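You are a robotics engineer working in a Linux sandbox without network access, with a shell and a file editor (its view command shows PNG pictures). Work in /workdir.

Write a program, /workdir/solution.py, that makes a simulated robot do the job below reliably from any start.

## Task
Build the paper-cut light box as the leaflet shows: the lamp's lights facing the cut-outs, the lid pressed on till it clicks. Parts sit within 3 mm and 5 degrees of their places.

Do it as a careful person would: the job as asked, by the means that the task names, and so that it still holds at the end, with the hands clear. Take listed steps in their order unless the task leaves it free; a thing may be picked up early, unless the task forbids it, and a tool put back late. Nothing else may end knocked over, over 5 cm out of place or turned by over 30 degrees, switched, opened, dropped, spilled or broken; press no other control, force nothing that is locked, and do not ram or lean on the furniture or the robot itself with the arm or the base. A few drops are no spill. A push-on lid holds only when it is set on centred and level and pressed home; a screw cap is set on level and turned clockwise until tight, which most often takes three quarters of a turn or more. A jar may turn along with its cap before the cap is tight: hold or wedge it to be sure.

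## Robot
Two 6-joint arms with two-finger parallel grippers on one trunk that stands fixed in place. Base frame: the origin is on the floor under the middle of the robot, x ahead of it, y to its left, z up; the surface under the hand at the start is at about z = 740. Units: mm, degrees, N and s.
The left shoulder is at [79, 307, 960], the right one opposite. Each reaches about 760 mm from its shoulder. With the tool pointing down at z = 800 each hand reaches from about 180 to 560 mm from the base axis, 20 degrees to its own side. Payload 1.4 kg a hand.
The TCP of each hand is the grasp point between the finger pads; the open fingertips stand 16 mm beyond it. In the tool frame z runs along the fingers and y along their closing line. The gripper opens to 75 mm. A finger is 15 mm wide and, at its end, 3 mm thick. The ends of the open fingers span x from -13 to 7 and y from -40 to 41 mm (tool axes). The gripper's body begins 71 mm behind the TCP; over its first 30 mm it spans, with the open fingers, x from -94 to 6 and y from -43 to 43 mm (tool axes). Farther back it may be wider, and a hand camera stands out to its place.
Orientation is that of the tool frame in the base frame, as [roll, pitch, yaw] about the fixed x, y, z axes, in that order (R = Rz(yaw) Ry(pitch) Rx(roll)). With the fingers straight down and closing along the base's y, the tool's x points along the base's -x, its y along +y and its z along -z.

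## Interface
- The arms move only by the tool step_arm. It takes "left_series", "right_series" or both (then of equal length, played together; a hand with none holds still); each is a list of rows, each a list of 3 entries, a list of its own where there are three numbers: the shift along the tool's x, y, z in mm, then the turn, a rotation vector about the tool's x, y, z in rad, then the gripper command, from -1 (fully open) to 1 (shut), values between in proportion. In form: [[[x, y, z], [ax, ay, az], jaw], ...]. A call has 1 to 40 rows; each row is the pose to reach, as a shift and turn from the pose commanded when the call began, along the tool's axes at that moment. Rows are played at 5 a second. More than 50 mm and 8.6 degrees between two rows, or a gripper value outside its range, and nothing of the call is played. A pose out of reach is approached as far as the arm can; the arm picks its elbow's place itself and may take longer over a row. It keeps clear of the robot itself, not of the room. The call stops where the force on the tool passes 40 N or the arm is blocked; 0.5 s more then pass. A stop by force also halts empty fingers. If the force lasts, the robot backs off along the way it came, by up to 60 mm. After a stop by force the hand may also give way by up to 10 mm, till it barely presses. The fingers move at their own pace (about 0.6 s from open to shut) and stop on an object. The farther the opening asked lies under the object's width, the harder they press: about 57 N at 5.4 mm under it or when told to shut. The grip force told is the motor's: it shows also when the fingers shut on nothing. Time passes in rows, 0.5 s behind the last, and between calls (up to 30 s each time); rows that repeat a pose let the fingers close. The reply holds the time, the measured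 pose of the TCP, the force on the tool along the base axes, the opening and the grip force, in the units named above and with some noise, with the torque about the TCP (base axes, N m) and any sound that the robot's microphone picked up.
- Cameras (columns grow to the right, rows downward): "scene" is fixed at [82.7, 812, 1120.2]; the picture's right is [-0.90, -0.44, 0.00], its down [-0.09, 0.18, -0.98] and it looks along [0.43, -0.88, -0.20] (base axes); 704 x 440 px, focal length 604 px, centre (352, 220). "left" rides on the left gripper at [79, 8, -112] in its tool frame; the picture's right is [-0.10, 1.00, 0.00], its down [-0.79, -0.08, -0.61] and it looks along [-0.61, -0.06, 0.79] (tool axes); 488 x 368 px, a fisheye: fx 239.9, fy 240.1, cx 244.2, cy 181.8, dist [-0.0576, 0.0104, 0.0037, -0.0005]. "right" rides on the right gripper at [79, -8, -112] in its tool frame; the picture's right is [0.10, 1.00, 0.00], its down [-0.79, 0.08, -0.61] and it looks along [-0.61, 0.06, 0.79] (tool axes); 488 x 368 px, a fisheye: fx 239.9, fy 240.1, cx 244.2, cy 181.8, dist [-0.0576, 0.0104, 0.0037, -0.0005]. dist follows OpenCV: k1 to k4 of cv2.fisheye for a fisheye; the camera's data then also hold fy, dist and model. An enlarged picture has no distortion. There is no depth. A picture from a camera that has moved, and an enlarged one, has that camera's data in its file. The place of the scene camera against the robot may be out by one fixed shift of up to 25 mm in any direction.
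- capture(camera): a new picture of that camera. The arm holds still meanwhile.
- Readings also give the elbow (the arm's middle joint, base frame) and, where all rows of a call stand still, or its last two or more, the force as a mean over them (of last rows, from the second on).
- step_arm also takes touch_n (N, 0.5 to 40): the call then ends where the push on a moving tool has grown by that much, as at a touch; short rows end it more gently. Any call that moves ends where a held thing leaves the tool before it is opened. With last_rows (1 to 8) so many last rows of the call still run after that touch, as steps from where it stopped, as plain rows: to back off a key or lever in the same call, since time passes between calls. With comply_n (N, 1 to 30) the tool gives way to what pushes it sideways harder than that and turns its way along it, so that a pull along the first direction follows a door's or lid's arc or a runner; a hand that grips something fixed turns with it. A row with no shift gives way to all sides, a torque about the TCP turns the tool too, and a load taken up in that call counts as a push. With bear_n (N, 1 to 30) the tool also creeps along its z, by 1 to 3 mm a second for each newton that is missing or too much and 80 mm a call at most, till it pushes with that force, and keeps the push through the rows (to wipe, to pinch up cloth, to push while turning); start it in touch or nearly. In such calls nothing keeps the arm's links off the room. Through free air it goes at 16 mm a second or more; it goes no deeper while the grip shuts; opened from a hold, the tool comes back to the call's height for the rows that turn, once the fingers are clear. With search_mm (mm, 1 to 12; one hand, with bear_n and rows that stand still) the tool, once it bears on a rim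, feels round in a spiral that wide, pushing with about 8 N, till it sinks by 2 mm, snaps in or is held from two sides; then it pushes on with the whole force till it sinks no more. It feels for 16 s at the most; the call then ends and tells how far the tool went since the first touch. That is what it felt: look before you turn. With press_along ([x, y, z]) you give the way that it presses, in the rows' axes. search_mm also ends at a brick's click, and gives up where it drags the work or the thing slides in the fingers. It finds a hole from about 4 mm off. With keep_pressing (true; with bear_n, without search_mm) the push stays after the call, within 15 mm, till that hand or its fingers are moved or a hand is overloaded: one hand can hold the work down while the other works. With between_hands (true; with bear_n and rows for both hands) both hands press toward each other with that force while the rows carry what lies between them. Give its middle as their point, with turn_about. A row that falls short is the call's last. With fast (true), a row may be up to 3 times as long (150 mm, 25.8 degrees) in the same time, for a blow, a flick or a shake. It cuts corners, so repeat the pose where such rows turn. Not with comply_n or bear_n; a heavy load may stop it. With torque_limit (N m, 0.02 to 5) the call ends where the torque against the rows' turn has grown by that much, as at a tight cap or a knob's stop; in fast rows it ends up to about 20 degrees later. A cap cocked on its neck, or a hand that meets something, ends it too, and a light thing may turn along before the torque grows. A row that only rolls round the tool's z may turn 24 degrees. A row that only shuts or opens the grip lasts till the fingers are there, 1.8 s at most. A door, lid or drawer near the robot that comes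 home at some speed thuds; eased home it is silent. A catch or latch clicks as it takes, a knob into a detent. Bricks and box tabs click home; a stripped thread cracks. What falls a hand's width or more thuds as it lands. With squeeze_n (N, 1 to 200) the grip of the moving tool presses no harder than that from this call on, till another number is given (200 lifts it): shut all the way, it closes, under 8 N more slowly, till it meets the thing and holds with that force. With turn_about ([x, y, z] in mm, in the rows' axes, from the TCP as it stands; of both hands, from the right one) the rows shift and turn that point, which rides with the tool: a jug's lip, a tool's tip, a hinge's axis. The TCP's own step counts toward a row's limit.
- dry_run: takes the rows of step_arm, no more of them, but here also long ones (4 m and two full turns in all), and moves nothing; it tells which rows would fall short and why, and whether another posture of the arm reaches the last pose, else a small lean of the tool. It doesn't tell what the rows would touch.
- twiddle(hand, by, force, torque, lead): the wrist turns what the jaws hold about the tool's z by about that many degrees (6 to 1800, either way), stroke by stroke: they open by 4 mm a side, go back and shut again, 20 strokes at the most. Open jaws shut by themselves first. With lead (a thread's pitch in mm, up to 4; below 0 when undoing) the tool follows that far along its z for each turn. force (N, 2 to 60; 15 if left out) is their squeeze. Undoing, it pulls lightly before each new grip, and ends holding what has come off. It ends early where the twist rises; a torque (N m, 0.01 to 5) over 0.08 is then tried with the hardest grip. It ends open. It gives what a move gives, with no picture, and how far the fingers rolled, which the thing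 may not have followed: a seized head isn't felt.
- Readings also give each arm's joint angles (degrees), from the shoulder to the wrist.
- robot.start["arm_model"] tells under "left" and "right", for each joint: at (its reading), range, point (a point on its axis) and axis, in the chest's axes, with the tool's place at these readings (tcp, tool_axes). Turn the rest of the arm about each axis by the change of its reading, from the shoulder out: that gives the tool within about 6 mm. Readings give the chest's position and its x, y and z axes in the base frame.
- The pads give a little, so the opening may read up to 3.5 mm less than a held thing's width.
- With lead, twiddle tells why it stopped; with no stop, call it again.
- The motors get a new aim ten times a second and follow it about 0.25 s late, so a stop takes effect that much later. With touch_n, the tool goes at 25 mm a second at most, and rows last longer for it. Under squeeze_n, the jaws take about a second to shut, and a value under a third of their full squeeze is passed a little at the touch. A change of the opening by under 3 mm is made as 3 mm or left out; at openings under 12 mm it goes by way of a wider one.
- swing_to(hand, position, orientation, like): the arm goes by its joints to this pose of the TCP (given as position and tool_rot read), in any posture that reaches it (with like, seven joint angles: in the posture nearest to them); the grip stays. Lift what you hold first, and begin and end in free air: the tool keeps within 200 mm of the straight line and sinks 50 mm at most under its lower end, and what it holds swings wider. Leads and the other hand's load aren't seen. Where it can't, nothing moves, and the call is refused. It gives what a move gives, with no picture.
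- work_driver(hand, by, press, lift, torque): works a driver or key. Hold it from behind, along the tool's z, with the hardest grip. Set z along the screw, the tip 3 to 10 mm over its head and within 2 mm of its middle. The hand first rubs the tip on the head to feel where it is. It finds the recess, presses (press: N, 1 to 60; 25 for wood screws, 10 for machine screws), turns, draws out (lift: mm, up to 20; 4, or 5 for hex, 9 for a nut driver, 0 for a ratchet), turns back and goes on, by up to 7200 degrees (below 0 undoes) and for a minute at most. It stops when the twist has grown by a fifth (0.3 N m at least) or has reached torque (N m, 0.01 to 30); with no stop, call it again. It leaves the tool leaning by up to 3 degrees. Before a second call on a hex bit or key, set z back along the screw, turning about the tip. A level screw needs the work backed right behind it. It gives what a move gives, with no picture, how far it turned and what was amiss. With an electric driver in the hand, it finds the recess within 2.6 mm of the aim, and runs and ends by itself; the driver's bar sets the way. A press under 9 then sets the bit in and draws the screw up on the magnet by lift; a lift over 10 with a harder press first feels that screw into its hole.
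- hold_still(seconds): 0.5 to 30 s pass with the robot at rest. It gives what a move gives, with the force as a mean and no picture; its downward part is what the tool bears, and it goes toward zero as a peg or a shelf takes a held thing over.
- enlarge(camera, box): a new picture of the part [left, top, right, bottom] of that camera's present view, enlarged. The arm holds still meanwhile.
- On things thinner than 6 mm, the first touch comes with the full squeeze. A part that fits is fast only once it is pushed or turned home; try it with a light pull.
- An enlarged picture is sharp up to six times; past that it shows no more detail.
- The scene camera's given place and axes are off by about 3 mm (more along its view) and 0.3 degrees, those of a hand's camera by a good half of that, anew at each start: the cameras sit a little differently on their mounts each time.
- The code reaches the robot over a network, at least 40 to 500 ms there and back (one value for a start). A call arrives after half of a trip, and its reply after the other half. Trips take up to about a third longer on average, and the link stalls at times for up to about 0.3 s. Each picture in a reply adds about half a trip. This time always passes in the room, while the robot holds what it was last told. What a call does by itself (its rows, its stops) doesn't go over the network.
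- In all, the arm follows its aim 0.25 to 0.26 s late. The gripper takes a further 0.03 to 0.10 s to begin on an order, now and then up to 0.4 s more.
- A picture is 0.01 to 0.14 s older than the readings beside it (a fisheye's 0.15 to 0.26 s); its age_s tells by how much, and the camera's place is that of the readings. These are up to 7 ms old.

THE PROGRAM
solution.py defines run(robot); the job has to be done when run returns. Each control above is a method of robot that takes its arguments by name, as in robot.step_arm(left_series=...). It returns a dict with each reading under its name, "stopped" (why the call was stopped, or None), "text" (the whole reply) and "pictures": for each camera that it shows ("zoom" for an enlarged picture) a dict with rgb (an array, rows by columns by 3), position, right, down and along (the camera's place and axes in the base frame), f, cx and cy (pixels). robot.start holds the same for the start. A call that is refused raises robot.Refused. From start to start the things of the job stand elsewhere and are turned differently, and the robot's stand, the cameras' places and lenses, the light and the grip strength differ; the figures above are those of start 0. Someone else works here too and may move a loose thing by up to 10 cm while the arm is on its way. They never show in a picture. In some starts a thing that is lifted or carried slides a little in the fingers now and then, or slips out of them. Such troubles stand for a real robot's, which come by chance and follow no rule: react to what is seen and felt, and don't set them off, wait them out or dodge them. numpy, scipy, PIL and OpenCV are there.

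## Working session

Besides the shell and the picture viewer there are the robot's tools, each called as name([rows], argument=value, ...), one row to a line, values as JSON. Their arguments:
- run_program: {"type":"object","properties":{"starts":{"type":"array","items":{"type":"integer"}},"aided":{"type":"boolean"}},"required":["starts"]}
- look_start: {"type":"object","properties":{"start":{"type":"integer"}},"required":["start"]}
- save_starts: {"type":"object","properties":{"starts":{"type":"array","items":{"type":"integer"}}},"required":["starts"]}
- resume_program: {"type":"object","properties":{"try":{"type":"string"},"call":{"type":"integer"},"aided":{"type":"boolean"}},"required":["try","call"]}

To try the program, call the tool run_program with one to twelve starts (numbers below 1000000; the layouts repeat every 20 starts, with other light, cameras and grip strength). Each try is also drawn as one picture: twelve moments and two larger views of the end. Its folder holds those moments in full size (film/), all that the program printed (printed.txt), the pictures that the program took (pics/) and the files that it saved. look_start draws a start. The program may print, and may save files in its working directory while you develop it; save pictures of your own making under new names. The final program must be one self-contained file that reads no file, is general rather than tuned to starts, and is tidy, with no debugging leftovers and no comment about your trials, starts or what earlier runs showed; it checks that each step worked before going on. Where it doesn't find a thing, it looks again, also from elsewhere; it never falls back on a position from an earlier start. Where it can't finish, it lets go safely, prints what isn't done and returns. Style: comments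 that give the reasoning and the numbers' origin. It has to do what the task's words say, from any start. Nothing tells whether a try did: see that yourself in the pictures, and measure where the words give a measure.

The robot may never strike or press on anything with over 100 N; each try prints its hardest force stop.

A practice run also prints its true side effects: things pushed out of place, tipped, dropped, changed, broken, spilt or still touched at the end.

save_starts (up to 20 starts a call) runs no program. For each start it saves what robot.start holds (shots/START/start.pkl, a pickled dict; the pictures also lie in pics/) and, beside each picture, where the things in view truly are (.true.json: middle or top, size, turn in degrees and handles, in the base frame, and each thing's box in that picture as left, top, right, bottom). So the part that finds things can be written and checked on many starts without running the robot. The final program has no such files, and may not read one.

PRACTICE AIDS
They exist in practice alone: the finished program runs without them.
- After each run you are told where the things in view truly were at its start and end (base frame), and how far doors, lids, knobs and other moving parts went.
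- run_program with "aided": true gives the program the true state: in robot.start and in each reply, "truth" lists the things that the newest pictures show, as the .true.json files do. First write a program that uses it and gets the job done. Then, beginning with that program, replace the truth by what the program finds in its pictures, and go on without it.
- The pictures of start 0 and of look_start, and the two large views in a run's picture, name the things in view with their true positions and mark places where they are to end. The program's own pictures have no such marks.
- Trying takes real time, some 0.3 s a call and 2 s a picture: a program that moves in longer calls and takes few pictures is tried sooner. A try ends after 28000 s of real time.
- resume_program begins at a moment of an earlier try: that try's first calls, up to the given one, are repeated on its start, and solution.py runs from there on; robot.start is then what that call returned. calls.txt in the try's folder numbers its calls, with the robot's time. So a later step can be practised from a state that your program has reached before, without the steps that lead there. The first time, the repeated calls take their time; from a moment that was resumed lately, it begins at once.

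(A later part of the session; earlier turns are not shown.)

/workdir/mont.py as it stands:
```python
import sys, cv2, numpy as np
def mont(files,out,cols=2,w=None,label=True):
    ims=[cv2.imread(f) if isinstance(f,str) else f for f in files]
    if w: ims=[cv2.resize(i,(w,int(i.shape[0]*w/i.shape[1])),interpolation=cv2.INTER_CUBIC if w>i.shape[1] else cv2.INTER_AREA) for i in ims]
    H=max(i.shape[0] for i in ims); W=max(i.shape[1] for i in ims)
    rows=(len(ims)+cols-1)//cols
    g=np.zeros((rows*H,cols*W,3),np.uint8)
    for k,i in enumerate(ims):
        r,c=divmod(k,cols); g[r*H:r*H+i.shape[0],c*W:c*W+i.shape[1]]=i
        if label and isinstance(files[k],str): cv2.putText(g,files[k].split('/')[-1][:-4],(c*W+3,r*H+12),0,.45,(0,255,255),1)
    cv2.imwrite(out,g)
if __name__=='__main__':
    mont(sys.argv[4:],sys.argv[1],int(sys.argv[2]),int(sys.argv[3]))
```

View /workdir/runs/016_start15/film.png

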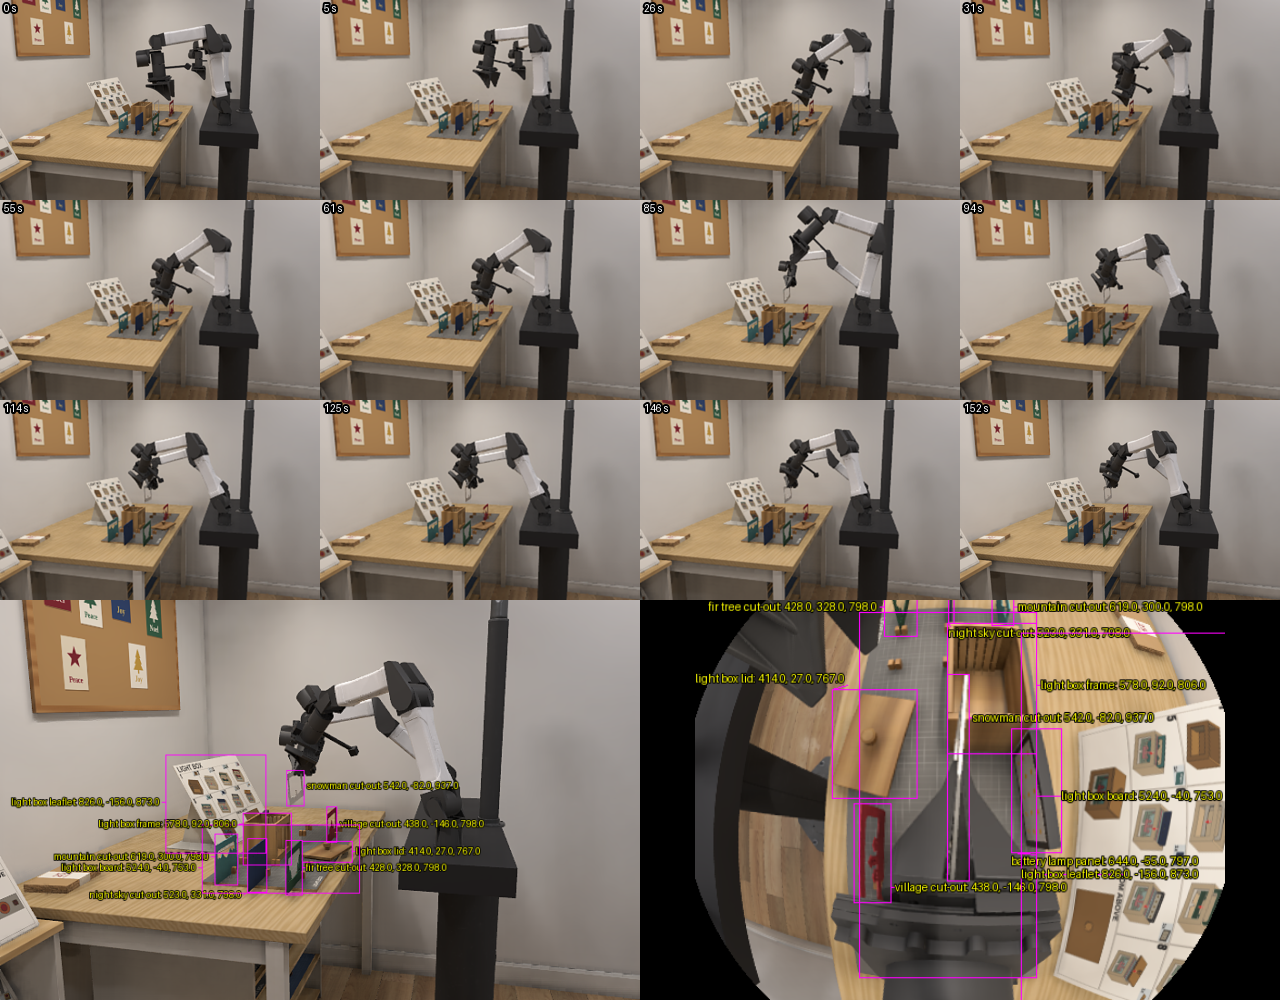

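```bash
cd /workdir; ls; wc -l src/*.py; cat build.sh; cat wrapper.py; cat dev.py
```

```text
__pycache__
build.sh
dev.py
edit.py
kin.py
kin0.py
lib0.py
lightbox.py
mont.py
pics
poses6.pkl
runs
shots
solution.py
src
src_old1
src_old2
start0
survey.py
t1.py
t10.py
t11.py
t12.py
t13.py
t14.py
t15.py
t16.py
t17.py
t18.py
t19.py
t2.py
t20.py
t21.py
t22.py
t23.py
t24.py
t3.py
t4.py
t5.py
t6.py
t7.py
t8.py
t9.py
vis0.py
vis1.py
wrapper.py
  271 src/a_geometry.py
  272 src/b_vision.py
  219 src/c_arm.py
  219 src/d_world.py
  153 src/e_scene.py
  159 src/f_plan.py
  244 src/g_job.py
 1537 total
#!/bin/sh
cat /workdir/src/[a-z]_*.py > /workdir/lightbox.py
import sys; sys.path.insert(0,'/workdir')
from dev import *
import traceback
def run(robot):
    r=Rec(robot); j=Job(r); t=time.time(); instrument(j,r)
    try: j.build()
    except Exception: print(traceback.format_exc())
    pickle.dump(r.log,open('log.pkl','wb')); print('time',time.time()-t,'calls',r.i)
import sys,time,pickle,os; sys.path.insert(0,'/workdir')
import lightbox as lb
from lightbox import *
from mont import mont
np.set_printoptions(precision=2,suppress=True,linewidth=200)
def overlay(fit,shot,s=1):
    im=cv2.resize(shot.rgb[...,::-1],None,fx=s,fy=s,interpolation=cv2.INTER_CUBIC)
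    for v in fit.visible([shot]):
        f,n,off,st,sh=fit.match(v,2)
        for a,w,o in zip(shot.project(moved(v[1].pose,v[2])),st,off):
            cv2.circle(im,tuple(((a+.5)*s).astype(int)),1 if s>1 else 0,(0,255,0) if w>.3 and abs(o)<shot.zoom**.6 else (0,0,255),-1)
    return im
def desc(G): return f'th {np.degrees(np.arctan2(G[1,2],-G[2,2])):.1f} cam {"top" if G[2,0]>0 else "low"} tcp {G[:3,3].round(1)}'
class Replay:
    class Refused(Exception): pass
        s.log=pickle.load(open(path,'rb')); s.start=s.log[0][2]; s.i=0
    def __getattr__(s,n):
        def f(**k):
            s.i+=1
            if s.i>=len(s.log) or s.log[s.i][0]!=n: raise EOFError(f'replay ends at {s.i} {n}')
            o=dict(s.log[s.i][2])
            if 'pictures' in o: o['pictures']={c:{**p,'rgb':cv2.imdecode(p['png'],1)} if 'png' in p else p for c,p in o['pictures'].items()}
            return o
        return f
class Rec:
    def __init__(s,r): s.r=r; s.start=r.start; s.log=[('start',{},r.start)]; s.Refused=r.Refused; s.i=0
    def __getattr__(s,n):
        def f(**k):
            o=getattr(s.r,n)(**k); s.i+=1
            c=dict(o)
            if c.get('pictures'): c['pictures']={a:{**{x:y for x,y in p.items() if x!='rgb'},'png':cv2.imencode('.png',p['rgb'])[1]} for a,p in o['pictures'].items()}
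            s.log.append((n,k,c))
            if o.get('stopped'): print('   STOPPED',s.i,o['stopped'])
            for l in o.get('text','').split('\n'):
                if any(w in l.lower() for w in('sound','click','thud','heard','short','note')): print('   TEXT',s.i,l)
            return o
        return f
def instrument(j,rec,folder='.'):
    n=[0]; os.makedirs(folder+'/fits',exist_ok=True); t0=time.time()
    def wrap(o,name,after=None,before=None):
        g=getattr(o,name,None)
        if g is None: return
        def f(*a,**k):
            if before: before(*a,**k)
            r=g(*a,**k)
            if after: after(r,*a,**k)
            return r
        setattr(o,name,f)
    def looked(f,arms,part=None,slack=None,focus=None):
        n[0]+=1
        ims=[overlay(f,s) for s in f.shots]
        cv2.imwrite(f'{folder}/fits/{n[0]:03d}.jpg',np.hstack([np.pad(i,((0,488-i.shape[0]),(0,488-i.shape[1]),(0,0))) for i in ims]),[cv2.IMWRITE_JPEG_QUALITY,88])
        s=f'   [{n[0]} c{rec.i}] '+''.join(a.name[0] for a in arms)+f' brd {f.support(j.board):.2f} frm {f.support(j.frame):.2f} {gap(pose(),j.frame.pose)[[0,1,5]].round(1)} anc {[int(f.anchors[a]) for a in arms]}'
        if part:
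            s+=f' part {f.support(part):.2f}/{f.seen[part]:.0f}'
            if len(arms)==2: s+=f' seat {gap(j.seat_pose(part,0),part.pose).round(1)}'
            else: s+=f' at {gap(pose(),part.pose).round(1)}'
            h=part.parent if part.parent in arms else arms[0] if len(arms)==1 else None
            if h: G=inv(part.pose)@h.pose; s+=f' {desc(G)} n {np.degrees(G[0,[0,2]]).round(1)} w {h.width}'
        print(s)
    wrap(j,'look',looked)
    wrap(j,'search_near',before=lambda b,*a:print('    search',b.name,f'{a[1].support(b):.2f}'))
    wrap(j,'search_mat',lambda r,b,*a:print('    mat',b.name,r,gap(pose(),b.pose).round(1)))
    wrap(j,'plan_take',lambda r,p:print(f'== {p.name} t={time.time()-t0:.0f} c{rec.i}',r[0].name,desc(r[1]),r[2:]))
    wrap(j,'plan_hand_over',lambda r,p:print('  HAND',gap(pose(),r[0]).round(),desc(r[1]),r[2]))
    wrap(j,'plan_lid',lambda r:print(f'== lid t={time.time()-t0:.0f} c{rec.i}',r[0].name,np.degrees(np.arccos(-r[1][2,2])).round()))
    wrap(j,'survey',lambda r:print('board',gap(pose(),j.board_pose),[(c.name,c.pose[:2,3]) for c in j.cards]))
    for m in ('line_up','dip','slide_down','press_lid','close_in'): wrap(j,m,lambda r,*a,m=m:None if r else print('  FAIL',m))
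    wrap(j,'dip',lambda r,p,*a:print('  dip',gap(j.seat_pose(p,0),p.pose).round(1),f'c{rec.i}'))
    for a in j.arms:
        c0=[0]
        wrap(a,'settle',lambda r,g,*x,a=a,c0=c0:print(f'    settle {c0[1]:.1f}->{g.miss(a):.1f} in {rec.i-c0[0]}',a.trail.T.round(1).tolist() if g.miss(a)>1 else ''),before=lambda g,*x,a=a,c0=c0:c0.__setitem__(slice(None),[rec.i,g.miss(a)]))
        wrap(a,'grip',lambda r,o,a=a:print('  grip',a.name,o,'->',r,f'c{rec.i}'))
        wrap(a,'press',lambda r,q,nw,a=a:print('  press',nw,r.get(a.name+'_mean force'),(a.q-q).round(1)))
    wrap(j,'route',lambda r,a,*x,**k:None if r else print('  no route',a.name))
def state(run,n):
    j,f,part=pickle.load(open(f'{run}/states/{n:03d}.pkl','rb'))
    for s in f.shots: s.tones=s.tones.astype(np.float32)
    return j,f,part
```

```bash
cd /workdir; cat src/a_geometry.py src/b_vision.py
```

```text
"""Builds the paper-cut light box: five cut-outs, the lamp panel, then the lid.

The slots catch a cut-out within 2.5 mm, while the arms are read up to some degrees wrong and
stick in their joints. So nothing is placed by the readings alone: the hand cameras fit the
edges of the kit's parts, one hand carries and the other watches, and each move is corrected
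by what is seen. Units are mm and degrees. Unless said otherwise, poses are 4x4 matrices in
the board's frame: origin in the middle of the mat, x away from the robot, y left, z up.
"""
import itertools

import cv2
import numpy as np
from numpy.linalg import inv, norm
from scipy.optimize import least_squares
from scipy.sparse.csgraph import dijkstra
from scipy.spatial.transform import Rotation


class Trouble(Exception):
    """A step did not work and could not be mended where it failed."""


# ---------------------------------------------------------------------------------- geometry

def turn(axis, degrees):
    """Rotation matrices about axis 0, 1 or 2."""
    angle = np.radians(degrees)
    i, j = (axis + 1) % 3, (axis + 2) % 3
    R = np.zeros(np.shape(angle) + (3, 3))
    R[..., axis, axis] = 1
    R[..., i, i] = R[..., j, j] = np.cos(angle)
    R[..., j, i], R[..., i, j] = np.sin(angle), -np.sin(angle)
    return R


def pose(place=(0, 0, 0), R=np.eye(3)):
    place = np.asarray(place, float)
    T = np.zeros(np.broadcast_shapes(place.shape[:-1], R.shape[:-2]) + (4, 4))
    T[..., :3, :3], T[..., :3, 3], T[..., 3, 3] = R, place, 1
    return T


def twist(v):
    """The pose for a shift and a rotation vector (six numbers)."""
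    v = np.array(v, float)
    return pose(v[..., :3], Rotation.from_rotvec(v[..., 3:], degrees=True).as_matrix())


def gap(A, B):
    """The shift and rotation vector that lead from pose A to pose B, along A's axes."""
    D = inv(A) @ B
    spin = Rotation.from_matrix(D[..., :3, :3]).as_rotvec(degrees=True)
    return np.concatenate([D[..., :3, 3], spin], -1)


def spun(T, vectors):
    return vectors @ np.swapaxes(T[..., :3, :3], -1, -2)


def moved(T, points):
    return spun(T, np.asarray(points, float)) + T[..., None, :3, 3]


def raised(T, height):
    return pose(np.multiply.outer(height, [0, 0, 1])) @ T


def backed(T, distance):
    """A tool pose drawn back along the fingers."""
    return T @ pose([0, 0, -distance])


def swivelled(T, R):
    """Poses turned where they stand."""
    return pose(T[..., :3, 3], R @ T[..., :3, :3])


def unit(v):
    return v / np.maximum(norm(v, axis=-1, keepdims=True), 1e-9)


def grid(*axes):
    return np.stack(np.meshgrid(*axes, indexing='ij'), -1).reshape(-1, len(axes)).astype(float)


def span(reach, step):
    count = int(round(reach / step))
    return np.arange(-count, count + 1) * step


# ------------------------------------------------------------------------------ the kit's shapes
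# All sizes are the kit's own, measured from enlarged pictures of its parts. Each part has its
# origin in the middle of its underside and its long side along y.

def outline(corners):
    return list(zip(corners, corners[1:] + corners[:1]))


def level_outline(x, y, z):
    return outline([(-x, -y, z), (x, -y, z), (x, y, z), (-x, y, z)])


def uprights(xs, ys, low, high):
    return [((x, y, low), (x, y, high)) for x in xs for y in ys]


class Shape:
    """Edge points to match in pictures, blocks that hide them, and a hull to keep clear of."""

    def __init__(self, edges, blocks, step=4):
        points, ways = [], []
        for a, b in np.array(edges, float):
            count = max(1, round(norm(b - a) / step))
            points += [a + (b - a) * (k + .5) / count for k in range(count)]
            ways += [unit(b - a)] * count
        self.points, self.ways = np.array(points), np.array(ways)
        self.blocks = np.array(blocks, float)
        self.hull = np.array([self.blocks[:, 0].min(0), self.blocks[:, 1].max(0)])
        self.corners = grid(*self.hull.T)


MAT = (150, 350)                       # half sizes
HOLDERS = [(20, -225), (-90, 225), (-90, -225), (100, 225), (5, 225)]
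LAMP_HOLDER = (115, -225)
HOLDER_HEIGHT = 18
FRAME_MARK = (60, 0)                   # the frame's place on the mat; it stands loose there
RIM, RIB_TOP, FLOOR = 116, 108, 8      # heights in the frame
SLOTS = -35 + 13 * np.arange(5)        # x of the cut-outs' slots, from the window backward
LAMP_BAY = 33.3
LID_LIP, LID_PLATE, KNOB_MIDDLE, KNOB_TOP = 7, 13, 29.5, 38


def board_shape():
    edges = level_outline(*MAT, 0)
    blocks = [[(-MAT[0], -MAT[1], -8), (*MAT, 0)]]
    feet = [(x, y + dy, 1.4) for x, y in HOLDERS for dy in (-45, 45)]
    feet += [(LAMP_HOLDER[0], LAMP_HOLDER[1] + dy, 8.3) for dy in (-63, 63)]
    for (x, y, half_gap), side in itertools.product(feet, (-1, 1)):
        near, far = x + side * half_gap, x + side * (half_gap + 10)
        edges += uprights([far], (y - 6, y + 6), 0, HOLDER_HEIGHT - 2)
        edges += [((far, y - 6, 0), (far, y + 6, 0))]
        edges += [((near, y + dy, 0), (far, y + dy, 0)) for dy in (-6, 6)]
        blocks.append([(min(near, far), y - 6, 0), (max(near, far), y + 6, HOLDER_HEIGHT)])
    return Shape(edges, blocks, step=6)


def frame_shape():
    edges = level_outline(48, 78, RIM) + level_outline(42, 70, RIM) + level_outline(48, 78, 0)
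    edges += uprights((-48, 48), (-78, 78), 0, RIM)
    for x in (-48, -42):               # the window, outside and inside
        edges += outline([(x, -59.7, 18), (x, 59.7, 18), (x, 59.7, 95), (x, -59.7, 95)])
    blocks = [[(42, -78, 0), (48, 78, RIM)], [(-48, -78, 0), (48, 78, FLOOR)],
              [(-48, -78, 0), (-42, 78, 18)], [(-48, -78, 95), (-42, 78, RIM)]]
    ribs = list(zip(np.r_[-42, SLOTS + 1.4], np.r_[SLOTS - 1.4, 25]))
    for side in (-1, 1):
        for x0, x1, y0, y1, top in [(-48, 48, 70, 78, RIM), (-48, -42, 59.7, 78, RIM)] + [
                (a, b, 65, 72, RIB_TOP - 4) for a, b in ribs]:
            low, high = sorted((side * y0, side * y1))
            blocks.append([(x0, low, 0), (x1, high, top)])
        edges += uprights(np.ravel(ribs)[1:], [side * 65], FLOOR, RIB_TOP - 4)
        for a, b in ribs[1:5]:         # the ribs' tops, chamfered by 2 mm
            edges += outline([(x, side * y, RIB_TOP) for x, y in
                              ((a + 2, 65), (b - 2, 65), (b - 2, 70), (a + 2, 70))])
    return Shape(edges, blocks)


def card_shape():
    """A cut-out: a plate whose lower corners are cut off by 3 x 7 mm."""
    rim = [(-66.5, 0), (66.5, 0), (69.5, 7), (69.5, 100), (-69.5, 100), (-69.5, 7)]
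    edges = [edge for x in (-1, 1) for edge in outline([(x, *corner) for corner in rim])]
    return Shape(edges, [[(-1, -66.5, 0), (1, 66.5, 100)], [(-1, -69.5, 7), (1, 69.5, 100)]])


def lamp_shape():
    edges = level_outline(7.5, 69, 0) + level_outline(7.5, 69, 98)
    return Shape(edges + uprights((-7.5, 7.5), (-69, 69), 0, 98), [[(-7.5, -69, 0), (7.5, 69, 98)]])


def lid_shape():
    edges = level_outline(48, 78, LID_PLATE) + level_outline(48, 78, LID_LIP)
    edges += uprights((-48, 48), (-78, 78), LID_LIP, LID_PLATE)
    return Shape(edges, [[(-48, -78, LID_LIP), (48, 78, LID_PLATE)],
                         [(-39, -67, 0), (39, 67, LID_LIP)],
                         [(-12, -12, LID_PLATE), (12, 12, KNOB_TOP)]])


class Body:
    """A thing with a pose. A held or fitted part rides on its parent: a hand or the frame."""

    def __init__(self, name, shape, place):
        self.name, self.shape, self.place, self.parent = name, shape, place, None

    @property
    def pose(self):
        return self.place if self.parent is None else self.parent.pose @ self.place

    def attach(self, parent):
        now = self.pose
        self.place, self.parent = now if parent is None else inv(parent.pose) @ now, parent


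# -------------------------------------------------------------------------------- the arm's build
# Link lengths and joint ranges are those of robot.start["arm_model"]. The third of the seven
# joint readings is a constant, so q has six entries. side is +1 for left and -1 for right.

LOWEST = np.array([-148., -88, 24, -88, 2, -118])   # the elbow, straight at 14, stays bent
HIGHEST = np.array([173., 118, 175, 88, 178, 118])
UPPER_ARM, FOREARM, WRIST, HAND = 264, np.array([245, 0, 60.]), 74, np.array([44, 0, 166.3])
TOOL_AXES = np.array([[0, 0, 1], [0, 1, 0], [-1, 0, 0.]])
DOWN = np.diag([-1., 1, -1])           # the tool's axes with the fingers straight down


def chain(side, q):
    """The tool's pose in the base frame, and the places of the joints and the wrist's motor."""
    q = np.moveaxis(np.asarray(q, float), -1, 0)
    R = turn(2, -side * q[0])
    joints = [np.array([60, 300 * side, 960]) + R @ [20, 0, 0]]
    for angle, link in ((q[1], [0, 0, UPPER_ARM]), (q[2] - 90, FOREARM), (q[3], [WRIST, 0, 0])):
        R = R @ turn(1, angle)
        joints.append(joints[-1] + R @ link)
    joints.append(joints[3] + R @ [0, 0, 45])
    R = R @ turn(2, side * (q[4] - 90)) @ turn(0, -side * q[5]) @ TOOL_AXES
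    return pose(joints[3] + R @ HAND, R), np.stack(joints, -2)


def joints_for(side, T):
    """The elbow-up joint angles for a tool pose in the base frame; too far gives a straight arm."""
    R = T[..., :3, :3]
    x, y, z = np.moveaxis(T[..., :3, 3] - R @ HAND - [60, 300 * side, 960], -1, 0)
    heading = np.degrees(np.arctan2(y, x))
    R = turn(2, -heading) @ R @ TOOL_AXES.T
    swing = np.degrees(np.arcsin(np.clip(R[..., 1, 0], -1, 1)))
    pitch = np.arctan2(-R[..., 2, 0], R[..., 0, 0])
    R = turn(2, -swing) @ turn(1, -np.degrees(pitch)) @ R
    roll = np.degrees(np.arctan2(R[..., 2, 1], R[..., 1, 1]))
    out, up = np.hypot(x, y) - 20 - WRIST * np.cos(pitch), z + WRIST * np.sin(pitch)
    a, b = UPPER_ARM, norm(FOREARM)
    bend = np.arccos(np.clip((out ** 2 + up ** 2 - a * a - b * b) / (2 * a * b), -1, 1))
    shoulder = np.arctan2(out, up) - np.arctan2(b * np.sin(bend), a + b * np.cos(bend))
    elbow = bend + np.arctan2(FOREARM[2], FOREARM[0])
    shoulder, elbow, pitch = np.degrees([shoulder, elbow, pitch])
    return np.stack([-side * heading, shoulder, elbow, pitch - shoulder - elbow + 90,
                     90 + side * swing, -side * roll], -1)


def leeway(q):
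    """Degrees left to the nearest joint limit. Near full stretch the elbow's buy little reach."""
    return (np.minimum(q - LOWEST, HIGHEST - q) * [1, 1, .5, 1, 1, 1]).min(-1)


def gripper_balls(side, opening):
    """Balls (x, y, z, radius) in the tool's frame that fill the gripper and its camera."""
    # A finger is a triangle with its straight edge at x = 6.5: x, z, radius, half thickness.
    finger = [(.5, 10, 6.5, 2), (-1, 1, 7.5, 2), (-11, 0, 6.5, 2), (-2, -11, 8.5, 4),
              (-21, -11, 8, 4), (-4, -26, 10.5, 7), (-33, -22, 9, 6), (-47, -34, 10, 8),
              (-22, -36, 12, 9), (-6, -48, 12.5, 11), (-65, -45, 11, 10), (-85, -54, 11, 11),
              (-36, -54, 14, 12)]
    balls = [(x, way * (opening / 2 + half), z, radius)
             for x, z, radius, half in finger for way in (-1, 1)]
    wide = max(36, opening / 2 + 10)
    balls += [(x, y, -84, 20) for x in (-78, -44, -10) for y in (-wide, 0, wide)]
    balls += [(-44, 0, z, 34) for z in (-115, -142)]
    balls += [(x, 5 * side, -124, 10) for x in (5, 25, 45, 65)] + [(88, 8 * side, -124, 21)]
    return np.array(balls, float)


def link_balls(joints):
    """Twelve balls that fill the upper arm, the forearm, the wrist and its motor."""
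    along = np.array([.4, .6, .8, 1, 1.2, 1.4, 1.6, 1.8, 2, 2.5, 3, 4])
    blend = np.maximum(1 - abs(along[:, None] - np.arange(5)), 0)
    return blend @ joints, np.repeat([48, 42, 38], [6, 3, 3])


# ------------------------------------------------------------------------------------- vision

class Shot:
    """One picture of a hand camera, whole (fisheye) or enlarged (pinhole)."""

    def __init__(self, arm, picture):
        self.arm, self.rgb = arm, picture['rgb']
        self.dist = picture.get('dist') if picture.get('model') == 'fisheye' else None
        self.focal = np.array([picture['f'], picture.get('fy', picture['f'])])
        self.centre = np.array([picture['cx'], picture['cy']]) - .5
        self.zoom = picture['f'] / 240
        # Logarithms make an edge's strength the same under any brightness and colour cast.
        light = np.log(cv2.GaussianBlur(self.rgb.astype(np.float32), (0, 0), .6) + 12)
        red, green, blue = cv2.split(light)
        self.tones = cv2.merge([(red + green + blue) / 3, 1.5 * (red - blue),
                                1.5 * (green - (red + blue) / 2)])
        self.maps = {}

    def pixels(self, points):
        """Where points given in the camera's frame appear."""
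        flat, depth = points[..., :2], points[..., 2:]
        if self.dist is None:
            return flat / np.maximum(depth, 1e-3) * self.focal + self.centre
        off_axis = np.hypot(flat[..., :1], flat[..., 1:]) + 1e-9
        angle = np.arctan2(off_axis, depth)
        bend = np.polyval([*self.dist[::-1], 1], angle * angle)
        return flat * (angle * bend / off_axis) * self.focal + self.centre

    def project(self, points, camera=None):
        return self.pixels(moved(inv(self.arm.camera if camera is None else camera), points))

    def shows(self, pixels):
        height, width = self.rgb.shape[:2]
        u, v = pixels[..., 0], pixels[..., 1]
        inside = (u > 3) & (u < width - 4) & (v > 3) & (v < height - 4)
        if self.dist is not None:      # the fisheye's picture is a disc
            inside &= np.hypot(u - self.centre[0], v - self.centre[1]) < .97 * self.focal[0]
        return inside

    def sample(self, pixels):
        where = pixels.astype(np.float32).reshape(len(pixels), -1, 2)
        found = cv2.remap(self.tones, where, None, cv2.INTER_CUBIC,
                          borderMode=cv2.BORDER_REPLICATE)
        return found.reshape(pixels.shape[:-1] + (3,))

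    def traces(self, T, points, ways):
        """For edge points of a body at pose T: pixels, unit normals, and pixels per mm of edge."""
        to_camera = inv(self.arm.camera) @ T
        points = moved(to_camera, points)
        pixels = self.pixels(points)
        along = self.pixels(points + spun(to_camera, ways)) - pixels
        return pixels, unit(along)[..., ::-1] * [-1, 1], norm(along, axis=-1)

    def nearest_edge(self, pixels, normals, reach):
        """How far along each normal the likeliest edge lies, and a weight for its strength."""
        steps = np.arange(-np.ceil(reach) - 1, np.ceil(reach) + 1.01, .5)
        line = pixels[:, None] + steps[:, None] * normals[:, None]
        beside = 1.2 * normals[:, None, ::-1] * [-1, 1]
        profile = sum(self.sample(line + k * beside) for k in (-1, 0, 1)) / 3
        slope = norm(profile[:, 2:] - profile[:, :-2], axis=-1)
        before, here, after, steps = slope[:, :-2], slope[:, 1:-1], slope[:, 2:], steps[2:-2]
        merit = np.minimum(here, .25) * np.exp(-(steps / reach) ** 2)
        merit *= (here >= before) & (here > after)
        best = np.arange(len(pixels)), merit.argmax(1)
        a, b, c = before[best], here[best], after[best]
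        offset = steps[best[1]] + np.clip(.25 * (a - c) / np.minimum(a - 2 * b + c, -1e-6), -.5, .5)
        # Grain makes slopes of about 0.02 a pixel; a clear edge has 0.08 or more.
        return offset, np.clip((b - .02) / .06, 0, 1) * (merit[best] > 0)

    def edge_maps(self, blur):
        """Blurred edge strength above its surroundings, for twelve directions of the normal."""
        if blur not in self.maps:
            gx, gy = (cv2.Sobel(self.tones, -1, *order, scale=1 / 8) for order in ((1, 0), (0, 1)))
            straight, slanted = (gx * gx - gy * gy).sum(2), 2 * (gx * gy).sum(2)
            maps = []
            for angle in np.arange(12) * np.pi / 6:
                power = np.maximum(straight * np.cos(angle) + slanted * np.sin(angle), 0)
                near = cv2.GaussianBlur(np.minimum(np.sqrt(power) / .12, 1), (0, 0), blur)
                maps.append(near - cv2.GaussianBlur(near, (0, 0), 4 * blur))
            self.maps[blur] = np.array(maps)
        return self.maps[blur]

    def rate(self, poses, points, ways, blur):
        """How well edge points fall on edges of their own direction, for many poses at once."""
        maps, scores = self.edge_maps(blur), []
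        for batch in np.array_split(poses, 1 + len(poses) * len(points) // 100000):
            pixels, normals, scale = self.traces(batch, points, ways)
            seen = self.shows(pixels)
            u, v = np.moveaxis(np.where(seen[..., None], pixels + .5, 0).astype(int), -1, 0)
            way = np.rint(np.arctan2(normals[..., 1], normals[..., 0]) * 12 / np.pi).astype(int)
            scores.append((maps[way % 12, v, u] * seen * np.minimum(scale, 1.5)).sum(1))
        return np.concatenate(scores)


def behind_blocks(eye, points, blocks):
    rays = points - eye
    rays = np.where(abs(rays) < 1e-9, 1e-9, rays)[:, None]
    # The blocks are shrunk a little, so that they don't hide the edges that lie on them.
    a, b = (blocks[:, 0] + .25 - eye) / rays, (blocks[:, 1] - .25 - eye) / rays
    enter, leave = np.minimum(a, b).max(-1), np.maximum(a, b).min(-1)
    return ((enter < leave) & (enter < 1) & (leave > 0)).any(1)


def behind_balls(eye, points, centres, radii):
    rays, centres = points - eye, centres - eye
    distance = norm(centres, axis=1)
    centres, radii, distance = (a[distance > radii] for a in (centres, radii, distance))
    along = unit(rays) @ centres.T
    nearest = np.clip(along, 0, norm(rays, axis=1)[:, None])
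    return (distance ** 2 - 2 * nearest * along + nearest ** 2 < radii ** 2).any(1)


def peaks(scores, spots, apart, count):
    """The best spots, no two of them closer than apart (given for each coordinate)."""
    scores, best = scores.copy(), []
    while len(best) < count and np.isfinite(scores.max()):
        best.append(spots[scores.argmax()])
        scores[(abs(spots - best[-1]) <= apart).all(1)] = -np.inf
    return best


def sensitivity(T, points, pull):
    """How residuals with these gradients change with a twist of the pose T."""
    back = inv(T)
    pull = spun(back, pull)
    return np.c_[pull, np.radians(np.cross(moved(back, points), pull))]


class Fit:
    """Moves hands and parts till their edges lie on those of the pictures.

    slack gives, for each body that may move, how far its place is expected to be off (six
    numbers along its own axes). All other bodies hold still and anchor the cameras.
    """

    def __init__(self, world, shots, slack):
        self.world, self.shots = world, shots
        self.slack = {body: np.array(sigma, float) for body, sigma in slack.items()}
        self.expected = self.state()

    def state(self):
        return {body: body.place for body in self.slack}

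    def restore(self, state):
        for body, place in state.items():
            body.place = place

    def visible(self, shots):
        """For each shot and body, the edge points in view."""
        views = []
        for shot, body in itertools.product(shots, self.world.bodies):
            points = moved(body.pose, body.shape.points)
            index = np.flatnonzero(shot.shows(shot.project(points)))
            index = index[~self.world.hidden(shot.arm.camera[:3, 3], points[index])]
            if len(index):
                views.append((shot, body, body.shape.points[index], body.shape.ways[index]))
        return views

    @staticmethod
    def match(view, reach):
        shot, body, points, ways = view
        pixels, normals, scale = shot.traces(body.pose, points, ways)
        offset, strength = shot.nearest_edge(pixels, normals, reach * shot.zoom ** .6)
        # Points that crowd into few pixels tell less than their number says.
        share = np.minimum(scale / shot.zoom, 1) * shot.shows(pixels)
        return pixels + offset[:, None] * normals, normals, offset, strength, share

    def descend(self, views, matches, reach):
        """One Gauss-Newton step; far matches count less (Cauchy weights)."""
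        column = {body: slice(6 * k, 6 * k + 6) for k, body in enumerate(self.slack)}
        stiffness = np.concatenate([sigma ** -2 for sigma in self.slack.values()])
        matrix = np.diag(stiffness)
        force = -stiffness * np.concatenate([gap(self.expected[b], b.place) for b in self.slack])
        for (shot, body, points, _), (found, normals, _, strength, share) in zip(views, matches):
            points = moved(body.pose, points)
            probes = points + np.r_[np.zeros((1, 3)), .1 * np.eye(3)][:, None]
            misses = ((shot.project(probes) - found) * normals).sum(-1)
            miss, pull = misses[0], (misses[1:] - misses[0]).T / .1
            jacobian = np.zeros((len(points), len(force)))
            for mover, sign in ((body, 1), (body.parent, 1), (shot.arm, -1)):
                if mover in column:
                    jacobian[:, column[mover]] += sign * sensitivity(mover.pose, points, pull)
            blur = shot.zoom ** .6
            weight = strength * share / (1 + (4 * miss / (reach * blur)) ** 2) / blur
            matrix += jacobian.T @ (jacobian * weight[:, None])
            force -= jacobian.T @ (weight * miss)
        step = np.linalg.solve(matrix, force)
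        self.restore({body: body.place @ twist(step[column[body]]) for body in self.slack})

    def refine(self, reaches=(6, 4, 3, 2), shots=None):
        """Fits from the present poses. Returns how many edge points then agree, less a few
        for having strayed far."""
        views = self.visible(shots or self.shots)
        for reach in reaches:
            matches = [self.match(view, reach) for view in views]
            for _ in range(2):
                self.descend(views, matches, reach)
        self.agree = dict.fromkeys(self.world.bodies, 0.)
        self.seen = dict.fromkeys(self.world.bodies, 0.)
        self.anchors = dict.fromkeys(self.world.arms, 0.)
        for view in views:
            shot, body = view[:2]
            _, _, offset, strength, share = self.match(view, 2)
            agree = (strength * share * np.exp(-(offset / shot.zoom ** .6) ** 2)).sum()
            self.agree[body] += agree
            self.seen[body] += share.sum()
            self.anchors[shot.arm] += 0 if body.parent in self.world.arms else agree
        surprise = sum(norm(gap(self.expected[body], body.place) / sigma) ** 2
                       for body, sigma in self.slack.items())
        return sum(self.agree.values()) - min(surprise / 2, 10)

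    def support(self, *bodies):
        """The share of these bodies' visible edges that the pictures confirm."""
        return sum(self.agree[b] for b in bodies) / max(sum(self.seen[b] for b in bodies), 15)

    def best_of(self, body, places, shots=None, reaches=(5, 3, 2)):
        """Tries a body at several places and keeps the fit that agrees best."""
        start, results = self.state(), []
        for place in places:
            self.restore({**start, body: place})
            results.append((self.refine(reaches, shots), self.state()))
        self.restore(max(results, key=lambda result: result[0])[1])
        self.refine((3, 2), shots)

    def search_camera(self, shot, edges, origin, reach, step, count, blur):
        """Shifts the still parts' edges over a grid of twists about an origin, then fits the
        camera from the best few."""
        points = np.vstack([moved(body.pose, points) for body, points, _ in edges])
        ways = np.vstack([spun(body.pose, ways) for body, _, ways in edges])
        every = 1 + len(points) // 250
        spots = grid(*map(span, reach, step))
        scores = shot.rate(origin @ twist(spots) @ inv(origin), points[::every], ways[::every], blur)
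        best = twist(peaks(scores, spots, 2.1 * np.array(step), count))
        places = origin @ inv(best) @ inv(origin) @ shot.arm.place
        self.best_of(shot.arm, [shot.arm.place, *places], [shot], (3 * blur, 2 * blur, 3, 2))

    def sweep_table(self, shot):
        """Finds the kit anywhere within the arms' reach."""
        edges = []
        for body in self.world.bodies:
            index = ~self.world.hidden(shot.arm.camera[:3, 3], moved(body.pose, body.shape.points), [])
            edges.append((body, body.shape.points[index], body.shape.ways[index]))
        self.search_camera(shot, edges, pose(), (200, 200, 0, 0, 0, 12), (8, 8, 1, 1, 1, 3), 8, 3)

    def aim_camera(self, shot, degrees):
        """Finds by how much a camera is turned from where it is read."""
        edges = [view[1:] for view in self.visible([shot]) if view[1].parent is not shot.arm]
        if sum(len(points) for _, points, _ in edges) > 40:
            self.search_camera(shot, edges, shot.arm.camera, [0] * 3 + [degrees] * 3,
                               (1, 1, 1, .7, .7, 1.4), 2 + int(degrees / 2), 2)

    def shift_camera(self, shot, body):
        """Finds by how much a camera is shifted against a body close before it."""
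        edges = [view[1:] for view in self.visible([shot]) if view[1] is body]
        if edges:
            self.search_camera(shot, edges, body.pose, (12, 12, 12, 0, 0, 0), [1.5] * 6, 4, 2)

    def seek(self, body, reach, step, centre=np.eye(4), count=4):
        """Searches a body's place on a grid of twists (half widths and steps) about a centre."""
        spots = grid(*map(span, reach, step))
        poses, scores = body.pose @ centre @ twist(spots) @ inv(centre), np.zeros(len(spots))
        for shot in self.shots:
            if shot.dist is not None:
                eye = moved(inv(body.pose), [shot.arm.camera[:3, 3]])[0]
                index = np.flatnonzero(~behind_blocks(eye, body.shape.points, body.shape.blocks))
                index = index[::1 + len(index) // 70]
                scores += shot.rate(poses, body.shape.points[index], body.shape.ways[index], 2.5)
        best = peaks(scores, spots, 1.5 * np.array(step), count)
        places = [body.place @ centre @ twist(spot) @ inv(centre) for spot in best]
        self.best_of(body, [body.place] + places, [s for s in self.shots if s.dist is not None])
```

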